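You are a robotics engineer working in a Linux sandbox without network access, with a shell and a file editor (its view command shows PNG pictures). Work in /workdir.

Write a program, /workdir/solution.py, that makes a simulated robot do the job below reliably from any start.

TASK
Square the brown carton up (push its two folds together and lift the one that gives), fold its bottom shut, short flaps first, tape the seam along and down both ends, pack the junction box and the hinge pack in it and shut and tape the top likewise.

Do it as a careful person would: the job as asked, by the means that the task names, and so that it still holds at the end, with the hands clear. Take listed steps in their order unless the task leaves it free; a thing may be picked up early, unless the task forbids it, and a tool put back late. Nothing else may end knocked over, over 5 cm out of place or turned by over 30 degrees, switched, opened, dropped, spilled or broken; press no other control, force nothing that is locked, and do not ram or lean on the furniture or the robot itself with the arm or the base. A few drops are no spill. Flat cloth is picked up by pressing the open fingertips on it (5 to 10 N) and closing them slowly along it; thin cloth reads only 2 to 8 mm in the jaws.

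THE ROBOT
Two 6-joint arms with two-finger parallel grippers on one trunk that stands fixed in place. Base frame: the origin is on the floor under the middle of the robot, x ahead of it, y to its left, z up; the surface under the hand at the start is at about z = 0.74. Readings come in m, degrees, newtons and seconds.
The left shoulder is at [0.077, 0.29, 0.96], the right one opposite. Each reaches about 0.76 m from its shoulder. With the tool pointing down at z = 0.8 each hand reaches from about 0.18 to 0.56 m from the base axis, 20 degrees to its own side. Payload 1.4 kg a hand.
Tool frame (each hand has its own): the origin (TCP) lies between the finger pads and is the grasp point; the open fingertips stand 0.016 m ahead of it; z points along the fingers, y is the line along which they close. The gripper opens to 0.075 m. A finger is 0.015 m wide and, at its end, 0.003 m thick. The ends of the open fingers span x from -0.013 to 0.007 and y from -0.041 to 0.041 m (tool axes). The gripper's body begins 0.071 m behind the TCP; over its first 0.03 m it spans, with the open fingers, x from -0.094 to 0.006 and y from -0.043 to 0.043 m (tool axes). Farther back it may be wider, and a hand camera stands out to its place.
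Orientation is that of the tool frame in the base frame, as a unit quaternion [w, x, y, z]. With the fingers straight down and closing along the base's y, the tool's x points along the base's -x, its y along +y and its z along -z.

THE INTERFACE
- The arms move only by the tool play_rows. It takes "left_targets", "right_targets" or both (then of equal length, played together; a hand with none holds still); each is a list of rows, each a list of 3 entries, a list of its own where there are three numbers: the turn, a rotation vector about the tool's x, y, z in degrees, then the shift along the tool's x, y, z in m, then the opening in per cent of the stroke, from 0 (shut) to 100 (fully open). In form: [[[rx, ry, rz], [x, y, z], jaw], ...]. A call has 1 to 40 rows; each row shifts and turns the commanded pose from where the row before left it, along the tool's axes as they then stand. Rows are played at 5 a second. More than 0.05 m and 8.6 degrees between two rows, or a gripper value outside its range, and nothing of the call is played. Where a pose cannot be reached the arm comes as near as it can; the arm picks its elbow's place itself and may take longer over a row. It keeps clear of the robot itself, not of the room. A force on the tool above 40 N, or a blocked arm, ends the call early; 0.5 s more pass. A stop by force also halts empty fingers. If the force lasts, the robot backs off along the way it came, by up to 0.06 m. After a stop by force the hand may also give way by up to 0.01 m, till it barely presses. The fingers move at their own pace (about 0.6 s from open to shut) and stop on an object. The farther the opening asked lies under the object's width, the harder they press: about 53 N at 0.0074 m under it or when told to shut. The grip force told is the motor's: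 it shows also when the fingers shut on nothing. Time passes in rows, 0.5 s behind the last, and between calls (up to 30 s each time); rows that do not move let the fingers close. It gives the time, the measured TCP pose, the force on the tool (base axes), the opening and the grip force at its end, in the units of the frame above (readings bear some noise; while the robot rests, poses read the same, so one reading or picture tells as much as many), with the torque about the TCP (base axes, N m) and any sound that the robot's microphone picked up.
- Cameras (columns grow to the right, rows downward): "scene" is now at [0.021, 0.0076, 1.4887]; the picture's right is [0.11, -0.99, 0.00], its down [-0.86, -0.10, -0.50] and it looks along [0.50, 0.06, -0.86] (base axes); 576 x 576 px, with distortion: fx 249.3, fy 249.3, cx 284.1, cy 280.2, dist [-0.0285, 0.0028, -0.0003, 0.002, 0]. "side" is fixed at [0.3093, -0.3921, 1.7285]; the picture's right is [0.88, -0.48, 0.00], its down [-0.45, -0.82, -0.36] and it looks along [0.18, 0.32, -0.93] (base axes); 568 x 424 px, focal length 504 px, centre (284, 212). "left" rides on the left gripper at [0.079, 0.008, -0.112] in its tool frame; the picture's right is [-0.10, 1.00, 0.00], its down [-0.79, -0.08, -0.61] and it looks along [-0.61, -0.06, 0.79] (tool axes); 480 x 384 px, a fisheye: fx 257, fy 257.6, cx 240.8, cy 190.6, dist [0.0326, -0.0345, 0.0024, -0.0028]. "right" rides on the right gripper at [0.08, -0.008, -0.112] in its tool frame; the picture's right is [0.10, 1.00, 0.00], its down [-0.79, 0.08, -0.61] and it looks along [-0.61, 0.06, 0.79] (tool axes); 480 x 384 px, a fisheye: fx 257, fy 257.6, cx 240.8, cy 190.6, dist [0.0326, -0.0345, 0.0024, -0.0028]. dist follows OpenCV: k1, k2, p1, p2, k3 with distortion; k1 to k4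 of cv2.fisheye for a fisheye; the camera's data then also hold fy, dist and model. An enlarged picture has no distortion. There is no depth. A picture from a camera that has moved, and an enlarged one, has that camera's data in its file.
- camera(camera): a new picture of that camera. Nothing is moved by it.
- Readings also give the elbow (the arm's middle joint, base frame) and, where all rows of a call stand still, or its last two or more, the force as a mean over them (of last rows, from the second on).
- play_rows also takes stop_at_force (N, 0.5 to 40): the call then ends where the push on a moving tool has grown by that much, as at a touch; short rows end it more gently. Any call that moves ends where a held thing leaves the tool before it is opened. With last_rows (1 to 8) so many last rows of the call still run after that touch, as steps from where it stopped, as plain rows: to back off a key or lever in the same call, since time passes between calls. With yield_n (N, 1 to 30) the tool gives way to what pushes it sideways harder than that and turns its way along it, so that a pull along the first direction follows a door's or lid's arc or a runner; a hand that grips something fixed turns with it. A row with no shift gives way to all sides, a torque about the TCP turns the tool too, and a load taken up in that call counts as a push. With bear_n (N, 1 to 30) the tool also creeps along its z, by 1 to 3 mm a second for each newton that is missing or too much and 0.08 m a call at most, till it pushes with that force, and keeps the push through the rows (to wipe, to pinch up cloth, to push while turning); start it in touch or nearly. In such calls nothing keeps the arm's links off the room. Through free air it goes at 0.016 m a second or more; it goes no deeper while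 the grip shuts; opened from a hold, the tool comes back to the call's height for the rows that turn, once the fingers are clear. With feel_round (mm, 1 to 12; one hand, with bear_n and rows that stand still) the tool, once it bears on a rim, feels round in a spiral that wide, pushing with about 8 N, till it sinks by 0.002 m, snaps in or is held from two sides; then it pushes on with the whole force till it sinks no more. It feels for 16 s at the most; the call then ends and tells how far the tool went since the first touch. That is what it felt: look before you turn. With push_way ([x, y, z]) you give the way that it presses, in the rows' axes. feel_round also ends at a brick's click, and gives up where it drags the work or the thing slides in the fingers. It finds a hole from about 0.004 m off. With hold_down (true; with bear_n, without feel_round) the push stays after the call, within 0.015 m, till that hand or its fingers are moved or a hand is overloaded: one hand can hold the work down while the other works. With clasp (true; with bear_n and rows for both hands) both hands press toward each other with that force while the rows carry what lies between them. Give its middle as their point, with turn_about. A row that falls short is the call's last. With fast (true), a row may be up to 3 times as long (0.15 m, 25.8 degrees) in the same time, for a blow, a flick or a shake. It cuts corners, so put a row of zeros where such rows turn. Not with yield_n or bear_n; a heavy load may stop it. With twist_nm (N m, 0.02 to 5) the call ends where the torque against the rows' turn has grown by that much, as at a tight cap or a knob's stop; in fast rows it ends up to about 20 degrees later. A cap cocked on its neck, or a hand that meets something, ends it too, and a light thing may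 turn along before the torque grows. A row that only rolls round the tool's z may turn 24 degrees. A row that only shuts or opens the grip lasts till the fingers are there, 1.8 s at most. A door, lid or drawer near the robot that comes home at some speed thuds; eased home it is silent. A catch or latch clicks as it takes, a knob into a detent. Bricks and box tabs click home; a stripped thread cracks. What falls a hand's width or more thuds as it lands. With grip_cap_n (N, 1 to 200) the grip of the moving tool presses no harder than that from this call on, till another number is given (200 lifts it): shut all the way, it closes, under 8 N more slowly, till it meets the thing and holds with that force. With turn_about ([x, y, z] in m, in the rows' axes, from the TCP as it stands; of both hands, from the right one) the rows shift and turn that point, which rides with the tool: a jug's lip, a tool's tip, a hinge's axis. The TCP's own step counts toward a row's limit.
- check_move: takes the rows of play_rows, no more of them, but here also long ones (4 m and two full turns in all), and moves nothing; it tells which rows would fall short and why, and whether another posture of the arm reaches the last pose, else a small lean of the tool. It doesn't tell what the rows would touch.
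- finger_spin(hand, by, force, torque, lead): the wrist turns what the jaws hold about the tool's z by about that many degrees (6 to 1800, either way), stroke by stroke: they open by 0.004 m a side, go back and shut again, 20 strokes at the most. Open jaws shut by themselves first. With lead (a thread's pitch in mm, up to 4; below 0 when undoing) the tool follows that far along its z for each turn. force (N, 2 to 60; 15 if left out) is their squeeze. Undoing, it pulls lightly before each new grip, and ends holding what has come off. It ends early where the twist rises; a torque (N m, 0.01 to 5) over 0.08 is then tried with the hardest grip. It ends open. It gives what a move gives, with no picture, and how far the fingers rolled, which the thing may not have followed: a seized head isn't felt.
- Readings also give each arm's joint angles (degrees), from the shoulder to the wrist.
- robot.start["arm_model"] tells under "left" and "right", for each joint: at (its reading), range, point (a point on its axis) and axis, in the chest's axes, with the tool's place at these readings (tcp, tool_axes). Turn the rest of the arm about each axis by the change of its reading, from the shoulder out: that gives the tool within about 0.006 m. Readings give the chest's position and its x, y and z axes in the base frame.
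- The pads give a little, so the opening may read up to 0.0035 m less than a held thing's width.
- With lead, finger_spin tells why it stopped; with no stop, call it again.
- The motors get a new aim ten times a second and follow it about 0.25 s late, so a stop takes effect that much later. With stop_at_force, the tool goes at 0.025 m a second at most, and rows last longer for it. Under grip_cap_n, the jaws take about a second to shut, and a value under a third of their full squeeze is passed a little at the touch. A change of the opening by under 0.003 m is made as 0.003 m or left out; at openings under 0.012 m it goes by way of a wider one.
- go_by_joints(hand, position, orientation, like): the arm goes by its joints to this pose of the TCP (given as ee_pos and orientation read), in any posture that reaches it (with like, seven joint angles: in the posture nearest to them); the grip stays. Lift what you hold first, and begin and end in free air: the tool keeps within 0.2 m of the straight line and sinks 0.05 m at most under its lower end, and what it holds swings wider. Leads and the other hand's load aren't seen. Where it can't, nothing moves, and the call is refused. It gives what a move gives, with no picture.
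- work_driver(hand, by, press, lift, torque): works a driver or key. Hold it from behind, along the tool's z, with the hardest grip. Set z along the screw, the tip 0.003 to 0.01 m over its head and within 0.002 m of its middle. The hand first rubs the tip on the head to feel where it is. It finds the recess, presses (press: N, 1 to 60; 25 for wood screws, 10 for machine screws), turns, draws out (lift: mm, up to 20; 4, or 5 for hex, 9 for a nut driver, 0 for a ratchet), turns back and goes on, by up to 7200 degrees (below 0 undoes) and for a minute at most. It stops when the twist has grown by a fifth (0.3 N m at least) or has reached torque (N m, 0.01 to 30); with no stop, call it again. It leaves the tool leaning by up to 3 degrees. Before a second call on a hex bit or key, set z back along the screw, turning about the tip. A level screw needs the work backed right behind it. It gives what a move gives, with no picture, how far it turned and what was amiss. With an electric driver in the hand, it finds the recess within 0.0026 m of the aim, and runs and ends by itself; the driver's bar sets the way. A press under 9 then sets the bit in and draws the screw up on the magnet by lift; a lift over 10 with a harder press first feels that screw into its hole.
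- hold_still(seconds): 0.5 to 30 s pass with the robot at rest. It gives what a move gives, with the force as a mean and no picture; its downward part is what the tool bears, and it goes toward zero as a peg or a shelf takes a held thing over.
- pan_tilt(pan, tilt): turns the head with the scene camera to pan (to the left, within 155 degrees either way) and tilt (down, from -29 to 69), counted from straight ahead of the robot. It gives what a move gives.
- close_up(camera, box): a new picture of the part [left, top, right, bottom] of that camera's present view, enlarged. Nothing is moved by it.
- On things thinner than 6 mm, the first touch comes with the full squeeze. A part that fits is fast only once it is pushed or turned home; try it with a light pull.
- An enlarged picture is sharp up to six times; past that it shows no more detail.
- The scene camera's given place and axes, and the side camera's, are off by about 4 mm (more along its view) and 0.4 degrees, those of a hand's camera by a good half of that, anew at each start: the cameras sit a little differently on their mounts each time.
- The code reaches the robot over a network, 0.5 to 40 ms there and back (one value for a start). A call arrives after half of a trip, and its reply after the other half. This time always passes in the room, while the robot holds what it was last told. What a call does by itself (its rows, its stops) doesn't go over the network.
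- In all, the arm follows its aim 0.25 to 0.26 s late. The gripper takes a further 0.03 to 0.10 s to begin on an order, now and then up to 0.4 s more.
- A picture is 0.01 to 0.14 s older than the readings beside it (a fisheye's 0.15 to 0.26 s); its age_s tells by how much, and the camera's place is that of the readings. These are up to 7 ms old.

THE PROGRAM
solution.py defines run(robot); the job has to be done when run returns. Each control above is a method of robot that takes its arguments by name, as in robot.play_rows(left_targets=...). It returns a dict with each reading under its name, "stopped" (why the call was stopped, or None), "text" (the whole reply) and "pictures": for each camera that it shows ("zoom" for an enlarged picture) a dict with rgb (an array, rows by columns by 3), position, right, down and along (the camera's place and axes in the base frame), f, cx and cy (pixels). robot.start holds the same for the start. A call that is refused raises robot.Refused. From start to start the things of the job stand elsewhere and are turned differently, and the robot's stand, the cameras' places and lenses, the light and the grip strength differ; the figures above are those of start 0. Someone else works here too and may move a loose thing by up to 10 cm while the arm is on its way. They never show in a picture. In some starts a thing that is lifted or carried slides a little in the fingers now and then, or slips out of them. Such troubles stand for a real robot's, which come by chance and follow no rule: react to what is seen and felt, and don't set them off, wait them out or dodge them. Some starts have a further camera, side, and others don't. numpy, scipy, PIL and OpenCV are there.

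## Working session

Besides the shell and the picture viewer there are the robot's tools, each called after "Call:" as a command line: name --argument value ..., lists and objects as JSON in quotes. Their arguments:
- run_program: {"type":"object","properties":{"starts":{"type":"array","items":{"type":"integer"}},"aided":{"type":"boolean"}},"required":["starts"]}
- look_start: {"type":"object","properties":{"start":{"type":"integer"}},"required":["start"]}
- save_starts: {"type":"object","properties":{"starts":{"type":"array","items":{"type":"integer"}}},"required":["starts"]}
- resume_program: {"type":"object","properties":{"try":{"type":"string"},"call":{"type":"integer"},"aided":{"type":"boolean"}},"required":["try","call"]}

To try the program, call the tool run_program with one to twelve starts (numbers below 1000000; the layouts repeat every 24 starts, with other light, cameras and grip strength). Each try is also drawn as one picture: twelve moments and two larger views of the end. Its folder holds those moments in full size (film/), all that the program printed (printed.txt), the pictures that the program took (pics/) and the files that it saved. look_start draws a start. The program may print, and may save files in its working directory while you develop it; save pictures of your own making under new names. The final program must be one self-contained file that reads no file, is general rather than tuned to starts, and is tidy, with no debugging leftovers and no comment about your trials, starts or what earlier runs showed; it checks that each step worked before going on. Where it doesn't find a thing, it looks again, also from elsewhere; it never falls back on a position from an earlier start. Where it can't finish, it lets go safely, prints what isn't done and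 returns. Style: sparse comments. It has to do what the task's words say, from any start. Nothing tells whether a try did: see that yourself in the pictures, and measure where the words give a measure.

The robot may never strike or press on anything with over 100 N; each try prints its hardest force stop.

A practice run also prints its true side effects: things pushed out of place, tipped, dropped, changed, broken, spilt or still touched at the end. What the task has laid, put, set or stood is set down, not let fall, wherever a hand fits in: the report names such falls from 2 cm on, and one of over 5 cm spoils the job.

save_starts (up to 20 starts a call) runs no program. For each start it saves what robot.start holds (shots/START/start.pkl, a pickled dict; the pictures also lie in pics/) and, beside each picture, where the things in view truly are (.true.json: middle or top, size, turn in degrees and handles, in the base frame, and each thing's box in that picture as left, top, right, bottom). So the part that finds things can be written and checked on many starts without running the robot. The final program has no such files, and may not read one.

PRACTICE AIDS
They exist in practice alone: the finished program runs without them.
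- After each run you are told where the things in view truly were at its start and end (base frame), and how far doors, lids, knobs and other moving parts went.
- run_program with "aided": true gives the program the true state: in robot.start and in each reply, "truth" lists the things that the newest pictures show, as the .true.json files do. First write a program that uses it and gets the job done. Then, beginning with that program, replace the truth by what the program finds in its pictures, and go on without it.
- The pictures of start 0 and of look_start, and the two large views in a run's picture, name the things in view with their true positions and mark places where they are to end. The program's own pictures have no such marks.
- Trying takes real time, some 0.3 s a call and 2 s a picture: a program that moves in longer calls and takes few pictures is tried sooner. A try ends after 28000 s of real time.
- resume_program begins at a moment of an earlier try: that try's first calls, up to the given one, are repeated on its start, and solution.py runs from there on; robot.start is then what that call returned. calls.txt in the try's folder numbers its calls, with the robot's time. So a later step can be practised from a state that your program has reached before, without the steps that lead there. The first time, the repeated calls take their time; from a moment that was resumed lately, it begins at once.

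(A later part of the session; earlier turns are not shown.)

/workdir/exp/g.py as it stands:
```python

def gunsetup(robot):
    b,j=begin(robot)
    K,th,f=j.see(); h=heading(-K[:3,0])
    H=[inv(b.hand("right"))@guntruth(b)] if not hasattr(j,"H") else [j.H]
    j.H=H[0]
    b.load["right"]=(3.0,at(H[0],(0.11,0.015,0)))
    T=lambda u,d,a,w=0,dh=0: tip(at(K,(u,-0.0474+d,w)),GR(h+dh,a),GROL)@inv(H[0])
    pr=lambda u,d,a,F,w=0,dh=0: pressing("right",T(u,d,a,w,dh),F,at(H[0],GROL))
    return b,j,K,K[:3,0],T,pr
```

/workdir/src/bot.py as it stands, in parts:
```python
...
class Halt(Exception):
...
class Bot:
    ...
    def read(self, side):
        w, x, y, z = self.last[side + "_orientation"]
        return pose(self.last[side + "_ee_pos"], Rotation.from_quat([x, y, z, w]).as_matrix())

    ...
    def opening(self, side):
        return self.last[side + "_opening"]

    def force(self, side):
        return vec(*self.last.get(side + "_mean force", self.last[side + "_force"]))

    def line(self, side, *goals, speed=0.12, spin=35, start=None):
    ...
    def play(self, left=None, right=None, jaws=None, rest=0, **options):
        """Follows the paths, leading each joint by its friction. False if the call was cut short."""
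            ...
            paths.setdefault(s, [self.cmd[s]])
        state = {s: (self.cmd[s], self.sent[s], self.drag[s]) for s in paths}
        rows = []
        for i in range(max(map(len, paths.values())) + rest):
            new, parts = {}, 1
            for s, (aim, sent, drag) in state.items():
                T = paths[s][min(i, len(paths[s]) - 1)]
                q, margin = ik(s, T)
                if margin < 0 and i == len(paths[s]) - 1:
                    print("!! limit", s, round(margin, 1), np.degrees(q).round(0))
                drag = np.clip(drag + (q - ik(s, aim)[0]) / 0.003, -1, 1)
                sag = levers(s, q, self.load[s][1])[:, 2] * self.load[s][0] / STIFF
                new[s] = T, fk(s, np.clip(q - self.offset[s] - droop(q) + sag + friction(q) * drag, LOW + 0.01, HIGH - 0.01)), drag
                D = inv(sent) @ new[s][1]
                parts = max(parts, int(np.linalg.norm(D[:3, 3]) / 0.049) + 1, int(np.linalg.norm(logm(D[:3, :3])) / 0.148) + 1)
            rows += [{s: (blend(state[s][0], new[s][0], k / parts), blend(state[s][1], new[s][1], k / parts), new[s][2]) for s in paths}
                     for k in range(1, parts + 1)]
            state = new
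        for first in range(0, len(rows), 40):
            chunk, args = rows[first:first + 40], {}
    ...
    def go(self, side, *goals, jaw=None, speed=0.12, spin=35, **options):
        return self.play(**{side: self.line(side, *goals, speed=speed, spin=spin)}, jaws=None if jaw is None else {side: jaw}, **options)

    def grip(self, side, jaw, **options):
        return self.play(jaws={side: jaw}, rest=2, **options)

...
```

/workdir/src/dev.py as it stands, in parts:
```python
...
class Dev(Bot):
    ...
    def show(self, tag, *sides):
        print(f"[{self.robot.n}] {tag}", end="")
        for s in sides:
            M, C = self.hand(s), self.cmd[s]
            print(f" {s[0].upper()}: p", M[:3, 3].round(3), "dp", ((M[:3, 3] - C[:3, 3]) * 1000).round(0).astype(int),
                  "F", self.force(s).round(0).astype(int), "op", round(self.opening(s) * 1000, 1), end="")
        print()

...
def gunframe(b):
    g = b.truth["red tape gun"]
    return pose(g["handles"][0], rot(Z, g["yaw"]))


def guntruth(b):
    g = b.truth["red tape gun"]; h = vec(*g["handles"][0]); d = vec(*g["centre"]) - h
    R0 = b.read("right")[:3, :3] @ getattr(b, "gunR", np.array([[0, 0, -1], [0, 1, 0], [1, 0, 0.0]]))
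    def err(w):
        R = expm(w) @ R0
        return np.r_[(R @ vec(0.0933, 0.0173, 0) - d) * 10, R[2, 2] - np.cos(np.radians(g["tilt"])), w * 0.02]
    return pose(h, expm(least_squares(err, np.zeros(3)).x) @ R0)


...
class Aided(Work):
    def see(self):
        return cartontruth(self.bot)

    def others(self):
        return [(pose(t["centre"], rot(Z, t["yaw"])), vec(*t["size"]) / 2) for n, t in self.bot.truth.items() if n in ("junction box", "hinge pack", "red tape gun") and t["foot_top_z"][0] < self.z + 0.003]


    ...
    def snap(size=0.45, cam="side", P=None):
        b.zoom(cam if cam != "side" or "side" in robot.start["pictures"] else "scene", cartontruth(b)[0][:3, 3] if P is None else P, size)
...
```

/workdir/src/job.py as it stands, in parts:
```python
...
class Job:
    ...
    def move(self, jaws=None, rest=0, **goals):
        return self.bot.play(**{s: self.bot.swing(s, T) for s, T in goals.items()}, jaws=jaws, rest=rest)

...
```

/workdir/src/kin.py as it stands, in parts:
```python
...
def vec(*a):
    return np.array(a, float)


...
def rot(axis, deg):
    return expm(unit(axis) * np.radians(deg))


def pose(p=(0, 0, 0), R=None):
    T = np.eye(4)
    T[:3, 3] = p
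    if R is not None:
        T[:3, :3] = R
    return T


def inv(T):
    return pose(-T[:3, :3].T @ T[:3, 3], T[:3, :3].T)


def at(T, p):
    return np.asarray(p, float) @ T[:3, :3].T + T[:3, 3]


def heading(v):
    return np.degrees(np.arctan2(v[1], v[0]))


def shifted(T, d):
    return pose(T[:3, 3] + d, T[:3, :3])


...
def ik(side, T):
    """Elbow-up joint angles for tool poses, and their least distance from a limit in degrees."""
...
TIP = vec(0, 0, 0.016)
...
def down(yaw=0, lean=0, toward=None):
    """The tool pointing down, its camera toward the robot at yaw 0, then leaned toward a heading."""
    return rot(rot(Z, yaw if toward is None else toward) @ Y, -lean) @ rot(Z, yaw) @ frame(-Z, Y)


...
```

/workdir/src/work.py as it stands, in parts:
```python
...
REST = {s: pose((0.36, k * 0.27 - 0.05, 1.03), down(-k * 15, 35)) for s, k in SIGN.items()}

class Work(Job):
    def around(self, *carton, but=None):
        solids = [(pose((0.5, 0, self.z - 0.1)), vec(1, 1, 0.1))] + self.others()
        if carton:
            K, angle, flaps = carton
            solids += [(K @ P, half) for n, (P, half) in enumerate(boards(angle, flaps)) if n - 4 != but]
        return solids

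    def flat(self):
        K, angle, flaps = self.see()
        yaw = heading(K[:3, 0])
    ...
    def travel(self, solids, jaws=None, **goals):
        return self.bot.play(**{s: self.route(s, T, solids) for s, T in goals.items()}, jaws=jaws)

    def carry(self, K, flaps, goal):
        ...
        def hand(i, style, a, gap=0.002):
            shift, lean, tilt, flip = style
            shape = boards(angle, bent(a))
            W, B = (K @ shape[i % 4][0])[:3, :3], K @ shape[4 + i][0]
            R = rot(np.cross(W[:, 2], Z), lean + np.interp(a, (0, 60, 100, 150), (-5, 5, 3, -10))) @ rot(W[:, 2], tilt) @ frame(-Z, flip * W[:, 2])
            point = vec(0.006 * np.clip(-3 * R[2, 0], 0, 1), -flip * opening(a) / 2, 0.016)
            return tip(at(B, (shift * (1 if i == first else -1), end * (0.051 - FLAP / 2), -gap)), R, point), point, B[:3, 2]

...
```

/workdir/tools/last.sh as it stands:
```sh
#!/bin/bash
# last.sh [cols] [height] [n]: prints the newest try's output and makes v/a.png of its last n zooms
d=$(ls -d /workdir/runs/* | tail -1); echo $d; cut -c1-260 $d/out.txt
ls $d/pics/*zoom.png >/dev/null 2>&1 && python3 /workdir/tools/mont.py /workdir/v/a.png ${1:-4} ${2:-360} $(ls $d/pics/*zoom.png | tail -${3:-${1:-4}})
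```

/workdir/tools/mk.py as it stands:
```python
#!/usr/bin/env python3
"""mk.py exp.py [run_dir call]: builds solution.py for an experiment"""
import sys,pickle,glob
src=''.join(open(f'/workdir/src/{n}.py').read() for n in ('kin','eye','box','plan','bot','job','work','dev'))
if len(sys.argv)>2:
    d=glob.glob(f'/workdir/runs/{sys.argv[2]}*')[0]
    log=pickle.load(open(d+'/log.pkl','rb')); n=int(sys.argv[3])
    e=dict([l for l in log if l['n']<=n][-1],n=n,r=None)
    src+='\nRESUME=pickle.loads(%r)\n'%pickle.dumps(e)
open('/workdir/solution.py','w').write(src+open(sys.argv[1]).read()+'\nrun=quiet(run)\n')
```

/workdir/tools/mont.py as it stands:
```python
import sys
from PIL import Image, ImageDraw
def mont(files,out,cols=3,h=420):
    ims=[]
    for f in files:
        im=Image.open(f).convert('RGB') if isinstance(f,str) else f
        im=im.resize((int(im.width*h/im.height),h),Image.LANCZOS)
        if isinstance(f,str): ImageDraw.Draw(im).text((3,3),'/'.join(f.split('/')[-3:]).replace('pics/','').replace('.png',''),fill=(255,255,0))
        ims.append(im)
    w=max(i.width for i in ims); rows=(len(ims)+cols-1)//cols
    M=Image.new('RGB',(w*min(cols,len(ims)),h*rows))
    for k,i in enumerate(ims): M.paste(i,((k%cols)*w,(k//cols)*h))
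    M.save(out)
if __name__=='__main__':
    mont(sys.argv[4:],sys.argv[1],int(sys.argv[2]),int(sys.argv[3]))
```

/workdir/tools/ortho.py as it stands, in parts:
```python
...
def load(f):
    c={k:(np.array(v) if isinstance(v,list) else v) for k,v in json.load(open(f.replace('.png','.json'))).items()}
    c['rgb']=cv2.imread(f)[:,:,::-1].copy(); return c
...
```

```bash
cd /workdir; tools/last.sh 1 400
```

```text
/workdir/runs/073_start10
!! limit right -19.8 [-49.  26.  -2. 108. -67. -51.]
268 near K [ 0.442 -0.032  0.865] -106 roller [201.  21. 130.] head 70.0 alpha 30.0 tilt 64 F [ 0.  0. -3.]  []
1.0 [ 0.3778 -0.52   -0.766 ]
[270] hold K[0.447 -0.034 0.865] ypr[-106 0 -90] th 88 FRBL [90 100 91 92 0 1 5 -1] L[-61 -44 48] F[0 2 17] o0.0
!! limit right -21.5 [-44.  32.  -8. 109. -62. -50.]
271 d 0.008 F 0 e [ -66. -104. -113.] K [ 0.447 -0.034  0.865] -106 roller [195.  67. 109.] head 78.0 alpha 35.0 tilt 68 F [-2.  4. -4.]  []
!! limit right -28.6 [-43.   9.   6. 117. -62. -48.]
272 d 0.008 F 0 e [-41. -45. -73.] K [ 0.447 -0.034  0.865] -106 roller [170.   6.  70.] head 79.0 alpha 38.0 tilt 62 F [ 2. -2. -2.]  []
!! limit right -31.1 [-39.  -5.  13. 119. -65. -42.]
273 d 0.008 F 0.1 e [-12.  -6. -36.] K [ 0.447 -0.034  0.865] -106 roller [130. -34.  31.] head 80.0 alpha 39.0 tilt 60 F [ 1. -2. -2.]  []
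!! limit right -37.1 [-42.  -9.  16. 125. -63. -48.]
274 d 0.008 F 1 e [-26. -11. -37.] K [ 0.447 -0.034  0.865] -106 roller [144. -32.  34.] head 82.0 alpha 42.0 tilt 55 F [ 1. -2. -3.]  []
!! limit right -44.8 [-46. -13.  19. 133. -61. -54.]
275 d 0.008 F 2 e [-60. -25. -42.] K [ 0.447 -0.034  0.865] -106 roller [179. -17.  38.] head 85.0 alpha 50.0 tilt 52 F [ 1. -1. -2.]  []
!! limit right -55.8 [-53. -17.  19. 144. -57. -61.]
276 d 0.008 F 3 e [-127.  -43.  -53.] K [ 0.447 -0.034  0.865] -106 roller [243.  -1.  51.] head 90.0 alpha 61.0 tilt 49 F [ 1. -1. -3.]  []
!! limit right -71.5 [-65. -20.  16. 160. -46. -71.]
277 d 0.008 F 4 e [-272.  -68.  -45.] K [ 0.447 -0.033  0.865] -106 roller [387.  25.  43.] head 94.0 alpha 81.0 tilt 53 F [ 1. -0. -6.]  []
!! limit right -86.9 [-81. -21.   8. 175. -32. -80.]
278 d 0.016 F 5 e [-458.  -54.   33.] K [ 0.447 -0.033  0.865] -106 roller [577.  27. -38.] head 86.0 alpha 96.0 tilt 64 F [ 1.  1. -5.]  []
!! limit right -89.5 [-69. -15.  -4. 177. -43. -73.]
279 d 0.024 F 5 e [-391.   36.  -90.] K [ 0.447 -0.033  0.865] -106 roller [509. -63.  89.] head 107.0 alpha 103.0 tilt 53 F [-0.  2. -6.]  []
!! limit right -89.7 [-108.  -23.   11.  178.   -5.  -90.]
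280 d 0.032 F 5 e [-532.  -73.  336.] K [ 0.447 -0.033  0.865] -106 roller [ 649.   73. -350.] head 58.0 alpha 99.0 tilt 90 F [-0. -2. -2.]  []
!! limit right -67.4 [-34.  20. -54. 155. -72. -33.]
281 d 0.040 F 5 e [ -13.  263. -235.] K [ 0.447 -0.033  0.865] -106 roller [ 140. -261.  225.] head 96.0 alpha 55.0 tilt 32 F [-1.  3. -6.]  []
!! limit right -47.7 [-65. -22.  44. 136. -47. -71.]
282 d 0.048 F 5 e [-109.  -99.   42.] K [ 0.447 -0.033  0.865] -106 roller [227. 105. -60.] head 82.0 alpha 54.0 tilt 62 F [ 1. -0.  1.]  []
!! limit right -54.8 [-55. -19.  26. 143. -56. -63.]
283 d 0.056 F 5 e [-130.  -24.  -31.] K [ 0.447 -0.033  0.865] -106 roller [249.  41.  11.] head 92.0 alpha 62.0 tilt 55 F [-0.  2. -6.]  []
!! limit right -61.8 [-62. -21.  27. 150. -50. -69.]
284 d 0.064 F 5 e [-190.  -41.  -19.] K [ 0.447 -0.033  0.865] -106 roller [310.  64.   2.] head 92.0 alpha 70.0 tilt 57 F [ 1. -1. -2.]  []
!! limit right -69.1 [-67. -22.  23. 157. -45. -73.]
285 d 0.072 F 5 e [-260.  -36.  -16.] K [ 0.447 -0.033  0.865] -106 roller [382.  70.  -3.] head 93.0 alpha 78.0 tilt 60 F [ 0. -0. -6.]  []
!! limit right -83.6 [-73. -21.  11. 172. -41. -75.]
286 d 0.050 F 7 e [-367.  -13.  -33.] K [ 0.447 -0.033  0.865] -106 roller [490.  25.  15.] head 97.0 alpha 92.0 tilt 61 F [ 1.  2. -7.]  []
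[286] hold K[0.447 -0.033 0.865] ypr[-106 0 -90] th 88 FRBL [90 100 91 92 1 1 4 -1] L[-61 -44 48] F[-2 0 18] o0.0
!! limit right -92.0 [-86. -22.  11. 180. -28. -81.]
287 d 0.050 F 9 e [-472.  -37.   75.] K [ 0.447 -0.033  0.865] -106 roller [595.  51. -96.] head 83.0 alpha 96.0 tilt 72 F [ 1. -1. -5.]  []
[287] hold K[0.447 -0.033 0.865] ypr[-106 0 -90] th 88 FRBL [90 100 91 92 1 1 4 -1] L[-61 -44 48] F[-1 0 18] o0.0
!! limit right -88.9 [-60. -14.  -4. 177. -55. -66.]
288 d 0.050 F 11 e [-262.   91. -136.] K [ 0.447 -0.033  0.865] -106 roller [388. -81. 121.] head 108.0 alpha 92.0 tilt 47 F [-0.  2. -7.]  []
[288] hold K[0.447 -0.033 0.865] ypr[-106 0 -90] th 88 FRBL [90 100 91 92 1 1 4 -1] L[-61 -44 48] F[-1 1 17] o0.0
!! limit right -17.1 [-51.  32.  -1. 105. -66. -56.]
289 off K [ 0.447 -0.033  0.865] -106 roller [224.  78.  90.] head 74.0 alpha 32.0 tilt 69 F [-3.  3. -4.]  []
```

View /workdir/v/a.png

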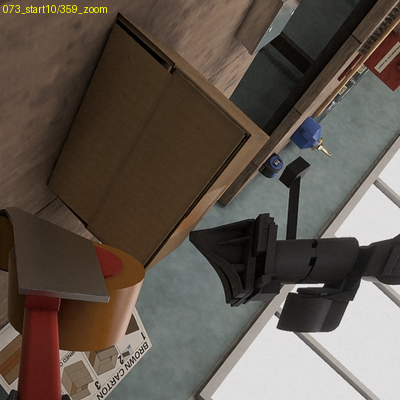

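```bash
cd /workdir; python3 - <<'E'
s=open('src/bot.py').read()
s=s.replace('''                if margin < 0 and i == len(paths[s]) - 1:
                    print("!! limit", s, round(margin, 1), np.degrees(q).round(0))
''','''                if margin < 0 and i == len(paths[s]) - 1:
                    print("!! limit", s, round(margin, 1), np.degrees(q).round(0))
                    if margin < -10: raise Halt("out of reach")
''')
open('src/bot.py','w').write(s)
s=open('src/work.py').read().rstrip('\n')
s=s.replace("\n\nclass Work(Job):",'''NOSE, ROLLER, GUN_MIDDLE = vec(0.246, 0, -0.029), vec(0.2345, -0.0335, 0), vec(0.11, 0.015, 0)


class Work(Job):''')
s+='''

    def gun_way(self, G, grip):
        """The hand's poses as the gun, loosely held, is stood up on its nose."""
        yaw = heading(G[:3, 0])
        first = max(range(0, 45, 5), key=lambda lean: min(ik("right", pose(at(G, grip + Z * h), down(yaw, lean)))[1] for h in (0, 0.08)) - lean / 4)
        return [pose(at(G, NOSE + rot(Y, 78 * t) @ (grip - NOSE)), down(yaw, first + (87 - first) * t)) for t in np.linspace(0, 1, 26)]

    def take_gun(self):
        bot, G = self.bot, self.gun()
        way = self.gun_way(G, -X * 0.008); print("way", ik("right", np.array(way))[1].round())
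        self.travel(self.around(*self.see()), dict(right=80), right=shifted(way[0], Z * 0.07))
        bot.go("right", way[0], speed=0.06)
        bot.grip("right", 0, grip_cap_n=6)
        bot.play(right=way, rest=2)
        bot.grip("right", 0, grip_cap_n=200)
        self.H = inv(way[-1]) @ G @ pose(NOSE, rot(Y, 78)) @ pose(-NOSE)
        bot.load["right"] = 3.3, at(self.H, GUN_MIDDLE)
        bot.go("right", shifted(way[-1], Z * 0.06))

    def lay_gun(self, G):
        bot = self.bot
        way = self.gun_way(G, inv(self.H)[:3, 3] * (1, 0, 1))
        T = G @ pose(NOSE, rot(Y, 78)) @ pose(-NOSE) @ inv(self.H)
        self.move(right=shifted(T, Z * 0.05))
        bot.go("right", T, speed=0.04, rest=1)
        bot.load["right"] = 0.0, TIP
        bot.grip("right", 0, grip_cap_n=6)
        bot.play(right=bot.line("right", way[-1]) + way[::-1], rest=1)
        bot.grip("right", 70, grip_cap_n=200)
        bot.go("right", shifted(way[0], Z * 0.07))


'''
open('src/work.py','w').write(s)
s=open('src/dev.py').read()
s=s.replace('''    def others(self):''','''    def gun(self):
        return gunframe(self.bot)

    def others(self):''')
s=s.replace('''getattr(b, "gunR", np.array([[0, 0, -1], [0, 1, 0], [1, 0, 0.0]]))''','''(b.job.H[:3, :3] if hasattr(b.job, "H") else np.array([[0, 0, -1], [0, 1, 0], [1, 0, 0.0]]))''')
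open('src/dev.py','w').write(s)
E
cat exp/g.py - > exp/e43.py <<'E'

def run(robot):
    b,j,K,U,T,pr=gunsetup(robot)
    j.H=inv(b.hand("right"))@guntruth(b)
    G=pose((0.464,-0.426,0.777),rot(Z,6))
    A=G@pose(NOSE,rot(Y,60))@pose(-NOSE)@inv(j.H); grip=inv(j.H)[:3,3]*(1,0,1)
    j.move(right=shifted(A,Z*0.15)@pose(R=rot(Y,20)) if 0 else shifted(G@pose(NOSE,rot(Y,40))@pose(-NOSE)@inv(j.H),Z*0.2))
    b.go("right",shifted(A,Z*0.03)); b.go("right",A,speed=0.04)
    b.load["right"]=0.0,TIP
    b.grip("right",0,grip_cap_n=6)
    b.play(right=[pose(at(G,NOSE+rot(Y,60*t)@(grip-NOSE)),down(6,15+33*t)) for t in np.linspace(1,0,22)],rest=1)
    b.grip("right",70,grip_cap_n=200); b.go("right",shifted(b.cmd["right"],Z*0.08)); print(b.truth["red tape gun"])
    K,th,f=j.see()
    j.carry(K,f,pose((0.46,-0.02,0),rot(Z,-68)@rot(X,-90)))
    snap()
    j.travel(j.around(*j.see()),left=REST["left"])
    j.take_gun()
    print(j.H.round(3)); print((inv(b.hand("right"))@guntruth(b)).round(3),b.force("right"),b.opening("right")); b.show("up","right")
    snap(0.5,"scene",at(b.hand("right")@j.H,GUN_MIDDLE))
E
python3 tools/mk.py exp/e43.py 072 267
```

```text
(no output)
```

Call:
resume_program --try "072_start10" --call 267 --aided true

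```text
start 10: the program ran to its end; ended at 502 s after 27 calls; force stops 0; side effects: tape gun is still touched; picture: runs/074_start10/film.png
truly, at the start (base frame, m): brown carton middle [0.485, -0.015, 0.75], turned -84.0 degrees; junction box middle [0.399, 0.188, 0.769], turned -84.0 degrees; brown carton inside top [0.446, -0.019, 0.822], turned -84.0 degrees; hinge pack middle [0.544, 0.283, 0.765], turned 23.0 degrees; brown carton right bottom flap middle [0.425, -0.192, 0.753], turned to -0.0 degrees (shut 90.0, open 0.0); red tape gun middle [0.555, -0.399, 0.777], turned 6.0 degrees; brown carton back bottom flap middle [0.418, -0.162, 0.759], turned to 0.0 degrees (shut 90.0, open 0.0); brown carton back wall middle [0.499, -0.154, 0.759], turned to 178.0 degrees (shut 90.0, open 0.0)
truly, at the end (base frame, m): brown carton middle [0.389, -0.053, 0.865], turned -64.0 degrees; junction box middle [0.392, 0.347, 0.769], turned -85.0 degrees; brown carton inside top [0.453, -0.021, 0.904], turned -64.0 degrees; hinge pack middle [0.544, 0.283, 0.765], turned 23.0 degrees; red tape gun middle [0.731, -0.387, 0.959], turned 7.0 degrees; brown carton left wall middle [0.41, 0.068, 0.865], turned to 87.9 degrees (shut 90.0, open 0.0); brown carton left bottom flap middle [0.424, 0.036, 0.905], turned to 92.2 degrees (shut 90.0, open 0.0); brown carton left top flap middle [0.409, 0.069, 0.787], turned to -1.1 degrees (shut 90.0, open 0.0); brown carton front bottom flap middle [0.421, -0.037, 0.91], turned to 90.4 degrees (shut 90.0, open 0.0); brown carton back bottom flap middle [0.488, -0.01, 0.91], turned to 90.6 degrees (shut 90.0, open 0.0); brown carton back wall middle [0.52, 0.006, 0.865], turned to 92.1 degrees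 (shut 90.0, open 0.0); brown carton right bottom flap middle [0.484, -0.083, 0.9], turned to 100.1 degrees (shut 90.0, open 0.0); brown carton front top flap middle [0.389, -0.053, 0.784], turned to 0.0 degrees (shut 90.0, open 0.0); brown carton right wall middle [0.499, -0.115, 0.865], turned to 87.9 degrees (shut 90.0, open 0.0)
truly, parts that move: brown carton right bottom flap turns from 90 (shut) to 0 (open) degrees: -0 at the start, -0 to 100.2 on the way, 100.1 at the end; brown carton back bottom flap turns from 90 (shut) to 0 (open) degrees: 0 at the start, 0 to 90.6 on the way, 90.6 at the end; brown carton back wall turns from 90 (shut) to 0 (open) degrees: 178 at the start, 92 to 178 on the way, 92.1 at the end; brown carton left bottom flap turns from 90 (shut) to 0 (open) degrees: 92.5 at the start, 92.2 to 92.5 on the way, 92.2 at the end; brown carton left wall turns from 90 (shut) to 0 (open) degrees: 88 at the start, 87.9 to 88 on the way, 87.9 at the end; brown carton front bottom flap turns from 90 (shut) to 0 (open) degrees: 90.4 at the start, 90.4 to 90.4 on the way, 90.4 at the end; brown carton right wall turns from 90 (shut) to 0 (open) degrees: 88 at the start, 87.9 to 88 on the way, 87.9 at the end; brown carton left top flap turns from 90 (shut) to 0 (open) degrees: -1.1 at the start, -1.1 to -1.1 on the way, -1.1 at the end
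```

```bash
cd /workdir; tools/last.sh 2 400
```

```text
/workdir/runs/074_start10
!! limit right -2.9 [-15.  47. -59.  68. -12. -17.]
{'name': 'red tape gun', 'centre': [0.555, -0.404, 0.777], 'size': [0.307, 0.125, 0.058], 'yaw': 7.0, 'tilt': 0, 'foot_top_z': [0.748, 0.806], 'handles': [[0.464, -0.432, 0.777]]}
grip left 0.1029591553726737 (np.int64(3), np.int64(5))
grip right 0.6663912406407517 (np.int64(3), np.int64(5))
[275] beside K[0.442 -0.032 0.865] ypr[-106 0 -90] th 88 FRBL [90 100 91 92 0 1 1 -1] L[-130 4 -1] F[-3 -1 1] o49.3 R[130 7 -5] F[0 0 1] o49.0
[276] touch K[0.445 -0.031 0.865] ypr[-105 0 -90] th 88 FRBL [90 100 91 92 0 1 1 -1] L[-104 3 -3] F[3 0 -2] o49.3 R[105 0 0] F[-2 -2 2] o49.0
[277] clasp K[0.445 -0.031 0.865] ypr[-104 0 -90] th 88 FRBL [90 100 91 92 0 1 1 -1] L[-101 4 -4] F[6 9 -2] o49.3 R[104 -1 -2] F[-4 -8 1] o49.0
[279] way K[0.444 -0.024 0.865] ypr[-86 0 -90] th 88 FRBL [90 100 91 92 0 1 1 -1] L[-98 -21 4] F[2 7 -3] o49.3 R[108 -24 3] F[-2 -6 1] o49.0
[280] way K[0.448 -0.022 0.865] ypr[-69 0 -90] th 88 FRBL [90 100 91 92 0 1 1 -1] L[-98 -21 5] F[-1 8 -3] o49.3 R[108 -20 6] F[-1 -6 1] o49.0
[281] way K[0.449 -0.021 0.865] ypr[-64 0 -90] th 88 FRBL [90 100 91 92 0 1 1 -1] L[-98 -21 7] F[-1 8 -2] o49.3 R[109 -21 9] F[0 -7 1] o49.0
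[282] down K[0.454 -0.023 0.865] ypr[-64 0 -90] th 88 FRBL [90 100 91 92 0 1 1 -1] L[-99 -18 11] F[-8 10 7] o49.0 R[109 3 3] F[4 -8 2] o49.0
[284] free K[0.453 -0.021 0.865] ypr[-64 0 -90] th 88 FRBL [90 100 91 92 0 1 1 -1] L[-134 6 14] F[1 -1 -4] o49.3 R[138 3 -1] F[-4 3 1] o49.0
way [60. 59. 58. 57. 57. 56. 56. 57. 57. 57. 58. 59. 60. 61. 62. 63. 63. 63. 64. 64. 64. 62. 59. 56. 54. 51.]
[[ 0.966 -0.    -0.259  0.008]
 [ 0.     1.    -0.    -0.   ]
 [ 0.259 -0.     0.966  0.002]
 [ 0.     0.     0.     1.   ]]
[[ 0.827  0.006 -0.562  0.016]
 [-0.004  1.     0.004 -0.003]
 [ 0.562 -0.001  0.827 -0.001]
 [ 0.     0.     0.     1.   ]] [ 0.5  0.2 -6.3] 0.0218
[293] up R: p [ 0.688 -0.406  1.056] dp [ 5 -1 -7] F [ 0  0 -6] op 21.8
```

View /workdir/v/a.png

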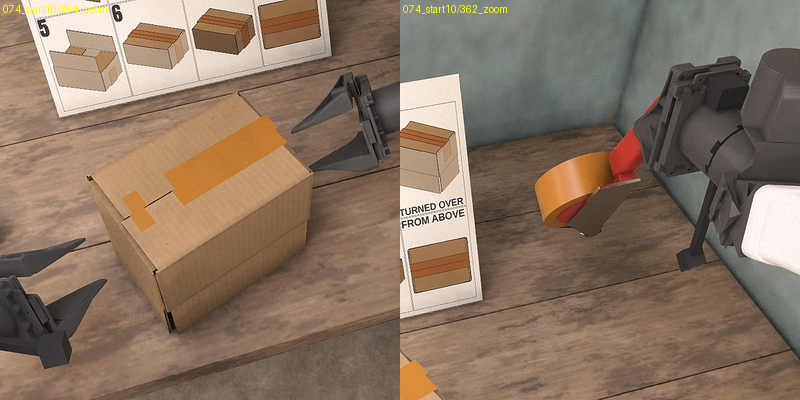

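```bash
cd /workdir && ls && wc -l src/*.py && cat src/kin.py src/bot.py
```

```text
exp
pics
runs
shots
solution.py
src
start0
tools
v
  123 src/bot.py
   20 src/box.py
  189 src/dev.py
  113 src/eye.py
   49 src/job.py
  144 src/kin.py
  102 src/plan.py
  287 src/work.py
 1027 total
import numpy as np
import cv2
from scipy.spatial.transform import Rotation
from scipy.optimize import least_squares

X, Y, Z = np.eye(3)
BASE = {"left": np.array([0.06, 0.3, 0.96]), "right": np.array([0.06, -0.3, 0.96])}
UPPER, FORE, FORE_BEND, WRIST = 0.264, np.hypot(0.245, 0.06), np.arctan2(0.06, 0.245), 0.074
REACH = UPPER + FORE - 0.006
TCP = np.array([0.044, 0.0, 0.1663])
LOW = np.radians([-148, -88, -66, -88, -88, -118])
HIGH = np.radians([148, 118, 85, 88, 88, 118])
FLANGE = np.array([[0.0, 0, 1], [0, 1, 0], [-1, 0, 0]])


def vec(*a):
    return np.array(a, float)


def unit(v):
    v = np.asarray(v, float)
    return v / np.linalg.norm(v)


def expm(w):
    return cv2.Rodrigues(np.asarray(w, float))[0]


def logm(R):
    return Rotation.from_matrix(R).as_rotvec()


def rot(axis, deg):
    return expm(unit(axis) * np.radians(deg))


def pose(p=(0, 0, 0), R=None):
    T = np.eye(4)
    T[:3, 3] = p
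    if R is not None:
        T[:3, :3] = R
    return T


def inv(T):
    return pose(-T[:3, :3].T @ T[:3, 3], T[:3, :3].T)


def at(T, p):
    return np.asarray(p, float) @ T[:3, :3].T + T[:3, 3]


def heading(v):
    return np.degrees(np.arctan2(v[1], v[0]))


def shifted(T, d):
    return pose(T[:3, 3] + d, T[:3, :3])


def blend(A, B, t):
    R = A[:3, :3] @ expm(t * logm(A[:3, :3].T @ B[:3, :3]))
    return pose(A[:3, 3] + t * (B[:3, 3] - A[:3, 3]), R)


def frame(z, y):
    z = unit(z)
    x = unit(np.cross(y, z))
    return np.column_stack([x, np.cross(z, x), z])


def wrap(deg, period=360):
    return (deg + period / 2) % period - period / 2


def chain(side, q):
    """Joint origins, joint axes and the tool pose at joint angles q."""
    R = expm(Z * q[0])
    p = BASE[side]
    points, axes = [p], [Z]
    for step, axis, angle in (((0.02, 0, 0), Y, q[1]), ((0, 0, UPPER), Y, q[2]), ((0.245, 0, 0.06), Y, q[3]),
                              ((WRIST, 0, 0), -Z, q[4]), ((0, 0, 0), X, q[5])):
        p = p + R @ step
        points.append(p)
        axes.append(R @ axis)
        R = R @ expm(axis * angle)
    R = R @ FLANGE
    return np.array(points), np.array(axes), pose(p + R @ TCP, R)


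def fk(side, q):
    return chain(side, q)[2]


def ik(side, T):
    """Elbow-up joint angles for tool poses, and their least distance from a limit in degrees."""
    w = T[..., :3, 3] - T[..., :3, :3] @ TCP - BASE[side]
    yaw = np.arctan2(w[..., 1], w[..., 0])
    R, c, s = T[..., :3, :3] @ FLANGE.T, np.cos(yaw)[..., None], np.sin(yaw)[..., None]
    ahead, aside = c * R[..., 0, :] + s * R[..., 1, :], c * R[..., 1, :] - s * R[..., 0, :]
    pitch = (np.arctan2(-R[..., 2, 0], ahead[..., 0]) + np.pi / 2) % (2 * np.pi) - np.pi / 2
    swing = -np.arcsin(np.clip(aside[..., 0], -1, 1))
    roll = np.arctan2(-aside[..., 2], aside[..., 1])
    r = np.hypot(w[..., 0], w[..., 1]) - 0.02 - WRIST * np.cos(pitch)
    h = w[..., 2] + WRIST * np.sin(pitch)
    d = np.hypot(r, h)
    elbow = np.arccos(np.clip((np.minimum(d, REACH) ** 2 - UPPER ** 2 - FORE ** 2) / (2 * UPPER * FORE), -1, 1))
    q2 = np.arctan2(r, h) - np.arctan2(FORE * np.sin(elbow), UPPER + FORE * np.cos(elbow))
    q3 = elbow + FORE_BEND - np.pi / 2
    q = np.stack([yaw, q2, q3, pitch - q2 - q3, swing, roll], -1)
    off_trunk = np.maximum(BASE[side][0] + (r + 0.02) * np.cos(yaw) - 0.2, h - 0.02)
    return q, np.minimum(np.degrees(np.minimum(q - LOW, HIGH - q)).min(-1), np.minimum(REACH - d, off_trunk) * 500)


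STIFF = vec(75, 75, 75, 9, 9, 9)
TIP = vec(0, 0, 0.016)


def tip(p, R, point=TIP):
    return pose(p - R @ point, R)


def levers(side, q, point):
    points, axes, T = chain(side, q)
    return np.cross(axes, at(T, point) - points)


def pressing(side, T, force, point=TIP):
    """The command that makes the soft joints exert `force` at a tool point while the tool stays at T."""
    q = ik(side, T)[0]
    return fk(side, q + levers(side, q, point) @ force / STIFF)


def droop(q):
    return vec(0, 0, 0, 0.018 * np.cos(q[1:4].sum()), 0, 0)


def down(yaw=0, lean=0, toward=None):
    """The tool pointing down, its camera toward the robot at yaw 0, then leaned toward a heading."""
    return rot(rot(Z, yaw if toward is None else toward) @ Y, -lean) @ rot(Z, yaw) @ frame(-Z, Y)


def arc(radius, deg):
    return radius * np.cos(np.radians(deg)), radius * np.sin(np.radians(deg))


import re
SIDES = ("left", "right")


def friction(q):
    weight = 0.92 * np.sin(q[1]) + 0.58 * np.cos(q[1] + q[2] - FORE_BEND) + 0.15 * np.cos(q[1:4].sum())
    return np.radians([0.28, 0.21 + abs(weight), 0.85, 1.0, 0.8, 0.8])


class Halt(Exception):
    pass


class Bot:
    def __init__(self, robot):
        self.robot = robot
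        self.last = robot.start
        self.offset = {s: np.zeros(6) for s in SIDES}
        self.cmd = {s: self.hand(s) for s in SIDES}
        self.sent = {s: self.read(s) for s in SIDES}
        self.drag = {s: np.zeros(6) for s in SIDES}
        self.jaw = {s: 100.0 for s in SIDES}
        self.load = {s: (0.0, TIP) for s in SIDES}

    def read(self, side):
        w, x, y, z = self.last[side + "_orientation"]
        return pose(self.last[side + "_ee_pos"], Rotation.from_quat([x, y, z, w]).as_matrix())

    def hand(self, side):
        q = ik(side, self.read(side))[0]
        return fk(side, q + self.offset[side] + droop(q))

    def opening(self, side):
        return self.last[side + "_opening"]

    def force(self, side):
        return vec(*self.last.get(side + "_mean force", self.last[side + "_force"]))

    def line(self, side, *goals, speed=0.12, spin=35, start=None):
        path, A = [], self.cmd[side] if start is None else start
        for B in goals:
            n = int(np.ceil(max(np.linalg.norm(B[:3, 3] - A[:3, 3]) / (0.2 * speed),
                                np.degrees(np.linalg.norm(logm(A[:3, :3].T @ B[:3, :3]))) / (0.2 * spin), 1)))
            path += [blend(A, B, (i + 1) / n) for i in range(n)]
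            A = B
        return path

    def swing(self, side, B, start=None):
        A = self.cmd[side] if start is None else start
        qa, qb = ik(side, A)[0], ik(side, B)[0]
        for n in range(1, 200):
            path = [A] + [fk(side, qa + (qb - qa) * (i + 1) / n) for i in range(n - 1)] + [B]
            steps = [inv(P) @ Q for P, Q in zip(path, path[1:])]
            if all(np.linalg.norm(D[:3, 3]) < 0.04 and np.linalg.norm(logm(D[:3, :3])) < 0.13 for D in steps):
                break
        return path[1:]

    def play(self, left=None, right=None, jaws=None, rest=0, **options):
        """Follows the paths, leading each joint by its friction. False if the call was cut short."""
        paths = {s: list(p) for s, p in zip(SIDES, (left, right)) if p is not None}
        for s, value in (jaws or {}).items():
            self.jaw[s] = float(value)
            paths.setdefault(s, [self.cmd[s]])
        state = {s: (self.cmd[s], self.sent[s], self.drag[s]) for s in paths}
        rows = []
        for i in range(max(map(len, paths.values())) + rest):
            new, parts = {}, 1
            for s, (aim, sent, drag) in state.items():
                T = paths[s][min(i, len(paths[s]) - 1)]
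                q, margin = ik(s, T)
                if margin < 0 and i == len(paths[s]) - 1:
                    print("!! limit", s, round(margin, 1), np.degrees(q).round(0))
                    if margin < -10: raise Halt("out of reach")
                drag = np.clip(drag + (q - ik(s, aim)[0]) / 0.003, -1, 1)
                sag = levers(s, q, self.load[s][1])[:, 2] * self.load[s][0] / STIFF
                new[s] = T, fk(s, np.clip(q - self.offset[s] - droop(q) + sag + friction(q) * drag, LOW + 0.01, HIGH - 0.01)), drag
                D = inv(sent) @ new[s][1]
                parts = max(parts, int(np.linalg.norm(D[:3, 3]) / 0.049) + 1, int(np.linalg.norm(logm(D[:3, :3])) / 0.148) + 1)
            rows += [{s: (blend(state[s][0], new[s][0], k / parts), blend(state[s][1], new[s][1], k / parts), new[s][2]) for s in paths}
                     for k in range(1, parts + 1)]
            state = new
        for first in range(0, len(rows), 40):
            chunk, args = rows[first:first + 40], {}
            for s in paths:
                sent = [self.sent[s]] + [row[s][1] for row in chunk]
                steps = [inv(P) @ Q for P, Q in zip(sent, sent[1:])]
                args[s + "_targets"] = [[np.degrees(logm(D[:3, :3])).tolist(), D[:3, 3].tolist(), self.jaw[s]] for D in steps]
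            self.last = self.robot.play_rows(**args, **options)
            why = self.last["stopped"] or next((v for k, v in self.last.items() if "out of reach" in k), "")
            row = re.search(r"row (\d+)", why)
            for s in paths:
                self.cmd[s], self.sent[s], self.drag[s] = chunk[int(row.group(1)) - 1 if row else -1][s]
            if "now the measured" in why:
                for s in SIDES:
                    self.cmd[s], self.sent[s] = self.hand(s), self.read(s)
                    self.drag[s] = np.zeros(6)
            self.after()
            if why:
                print("!! stopped", why)
                return False
        return True

    def home(self, side, T):
        x, y, z, w = Rotation.from_matrix(T[:3, :3]).as_quat()
        self.last = self.robot.go_by_joints(hand=side, position=T[:3, 3].tolist(), orientation=[w, x, y, z])
        self.cmd[side], self.sent[side], self.drag[side] = T, T, np.zeros(6)
        self.after()

    def after(self):
        pass

    def go(self, side, *goals, jaw=None, speed=0.12, spin=35, **options):
        return self.play(**{side: self.line(side, *goals, speed=speed, spin=spin)}, jaws=None if jaw is None else {side: jaw}, **options)

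    def grip(self, side, jaw, **options):
        return self.play(jaws={side: jaw}, rest=2, **options)

    def settle(self, side, goal, rounds=2):
        for _ in range(rounds):
            error = ik(side, goal)[0] - ik(side, self.hand(side))[0]
            self.go(side, fk(side, ik(side, self.cmd[side])[0] + error), rest=1)
```

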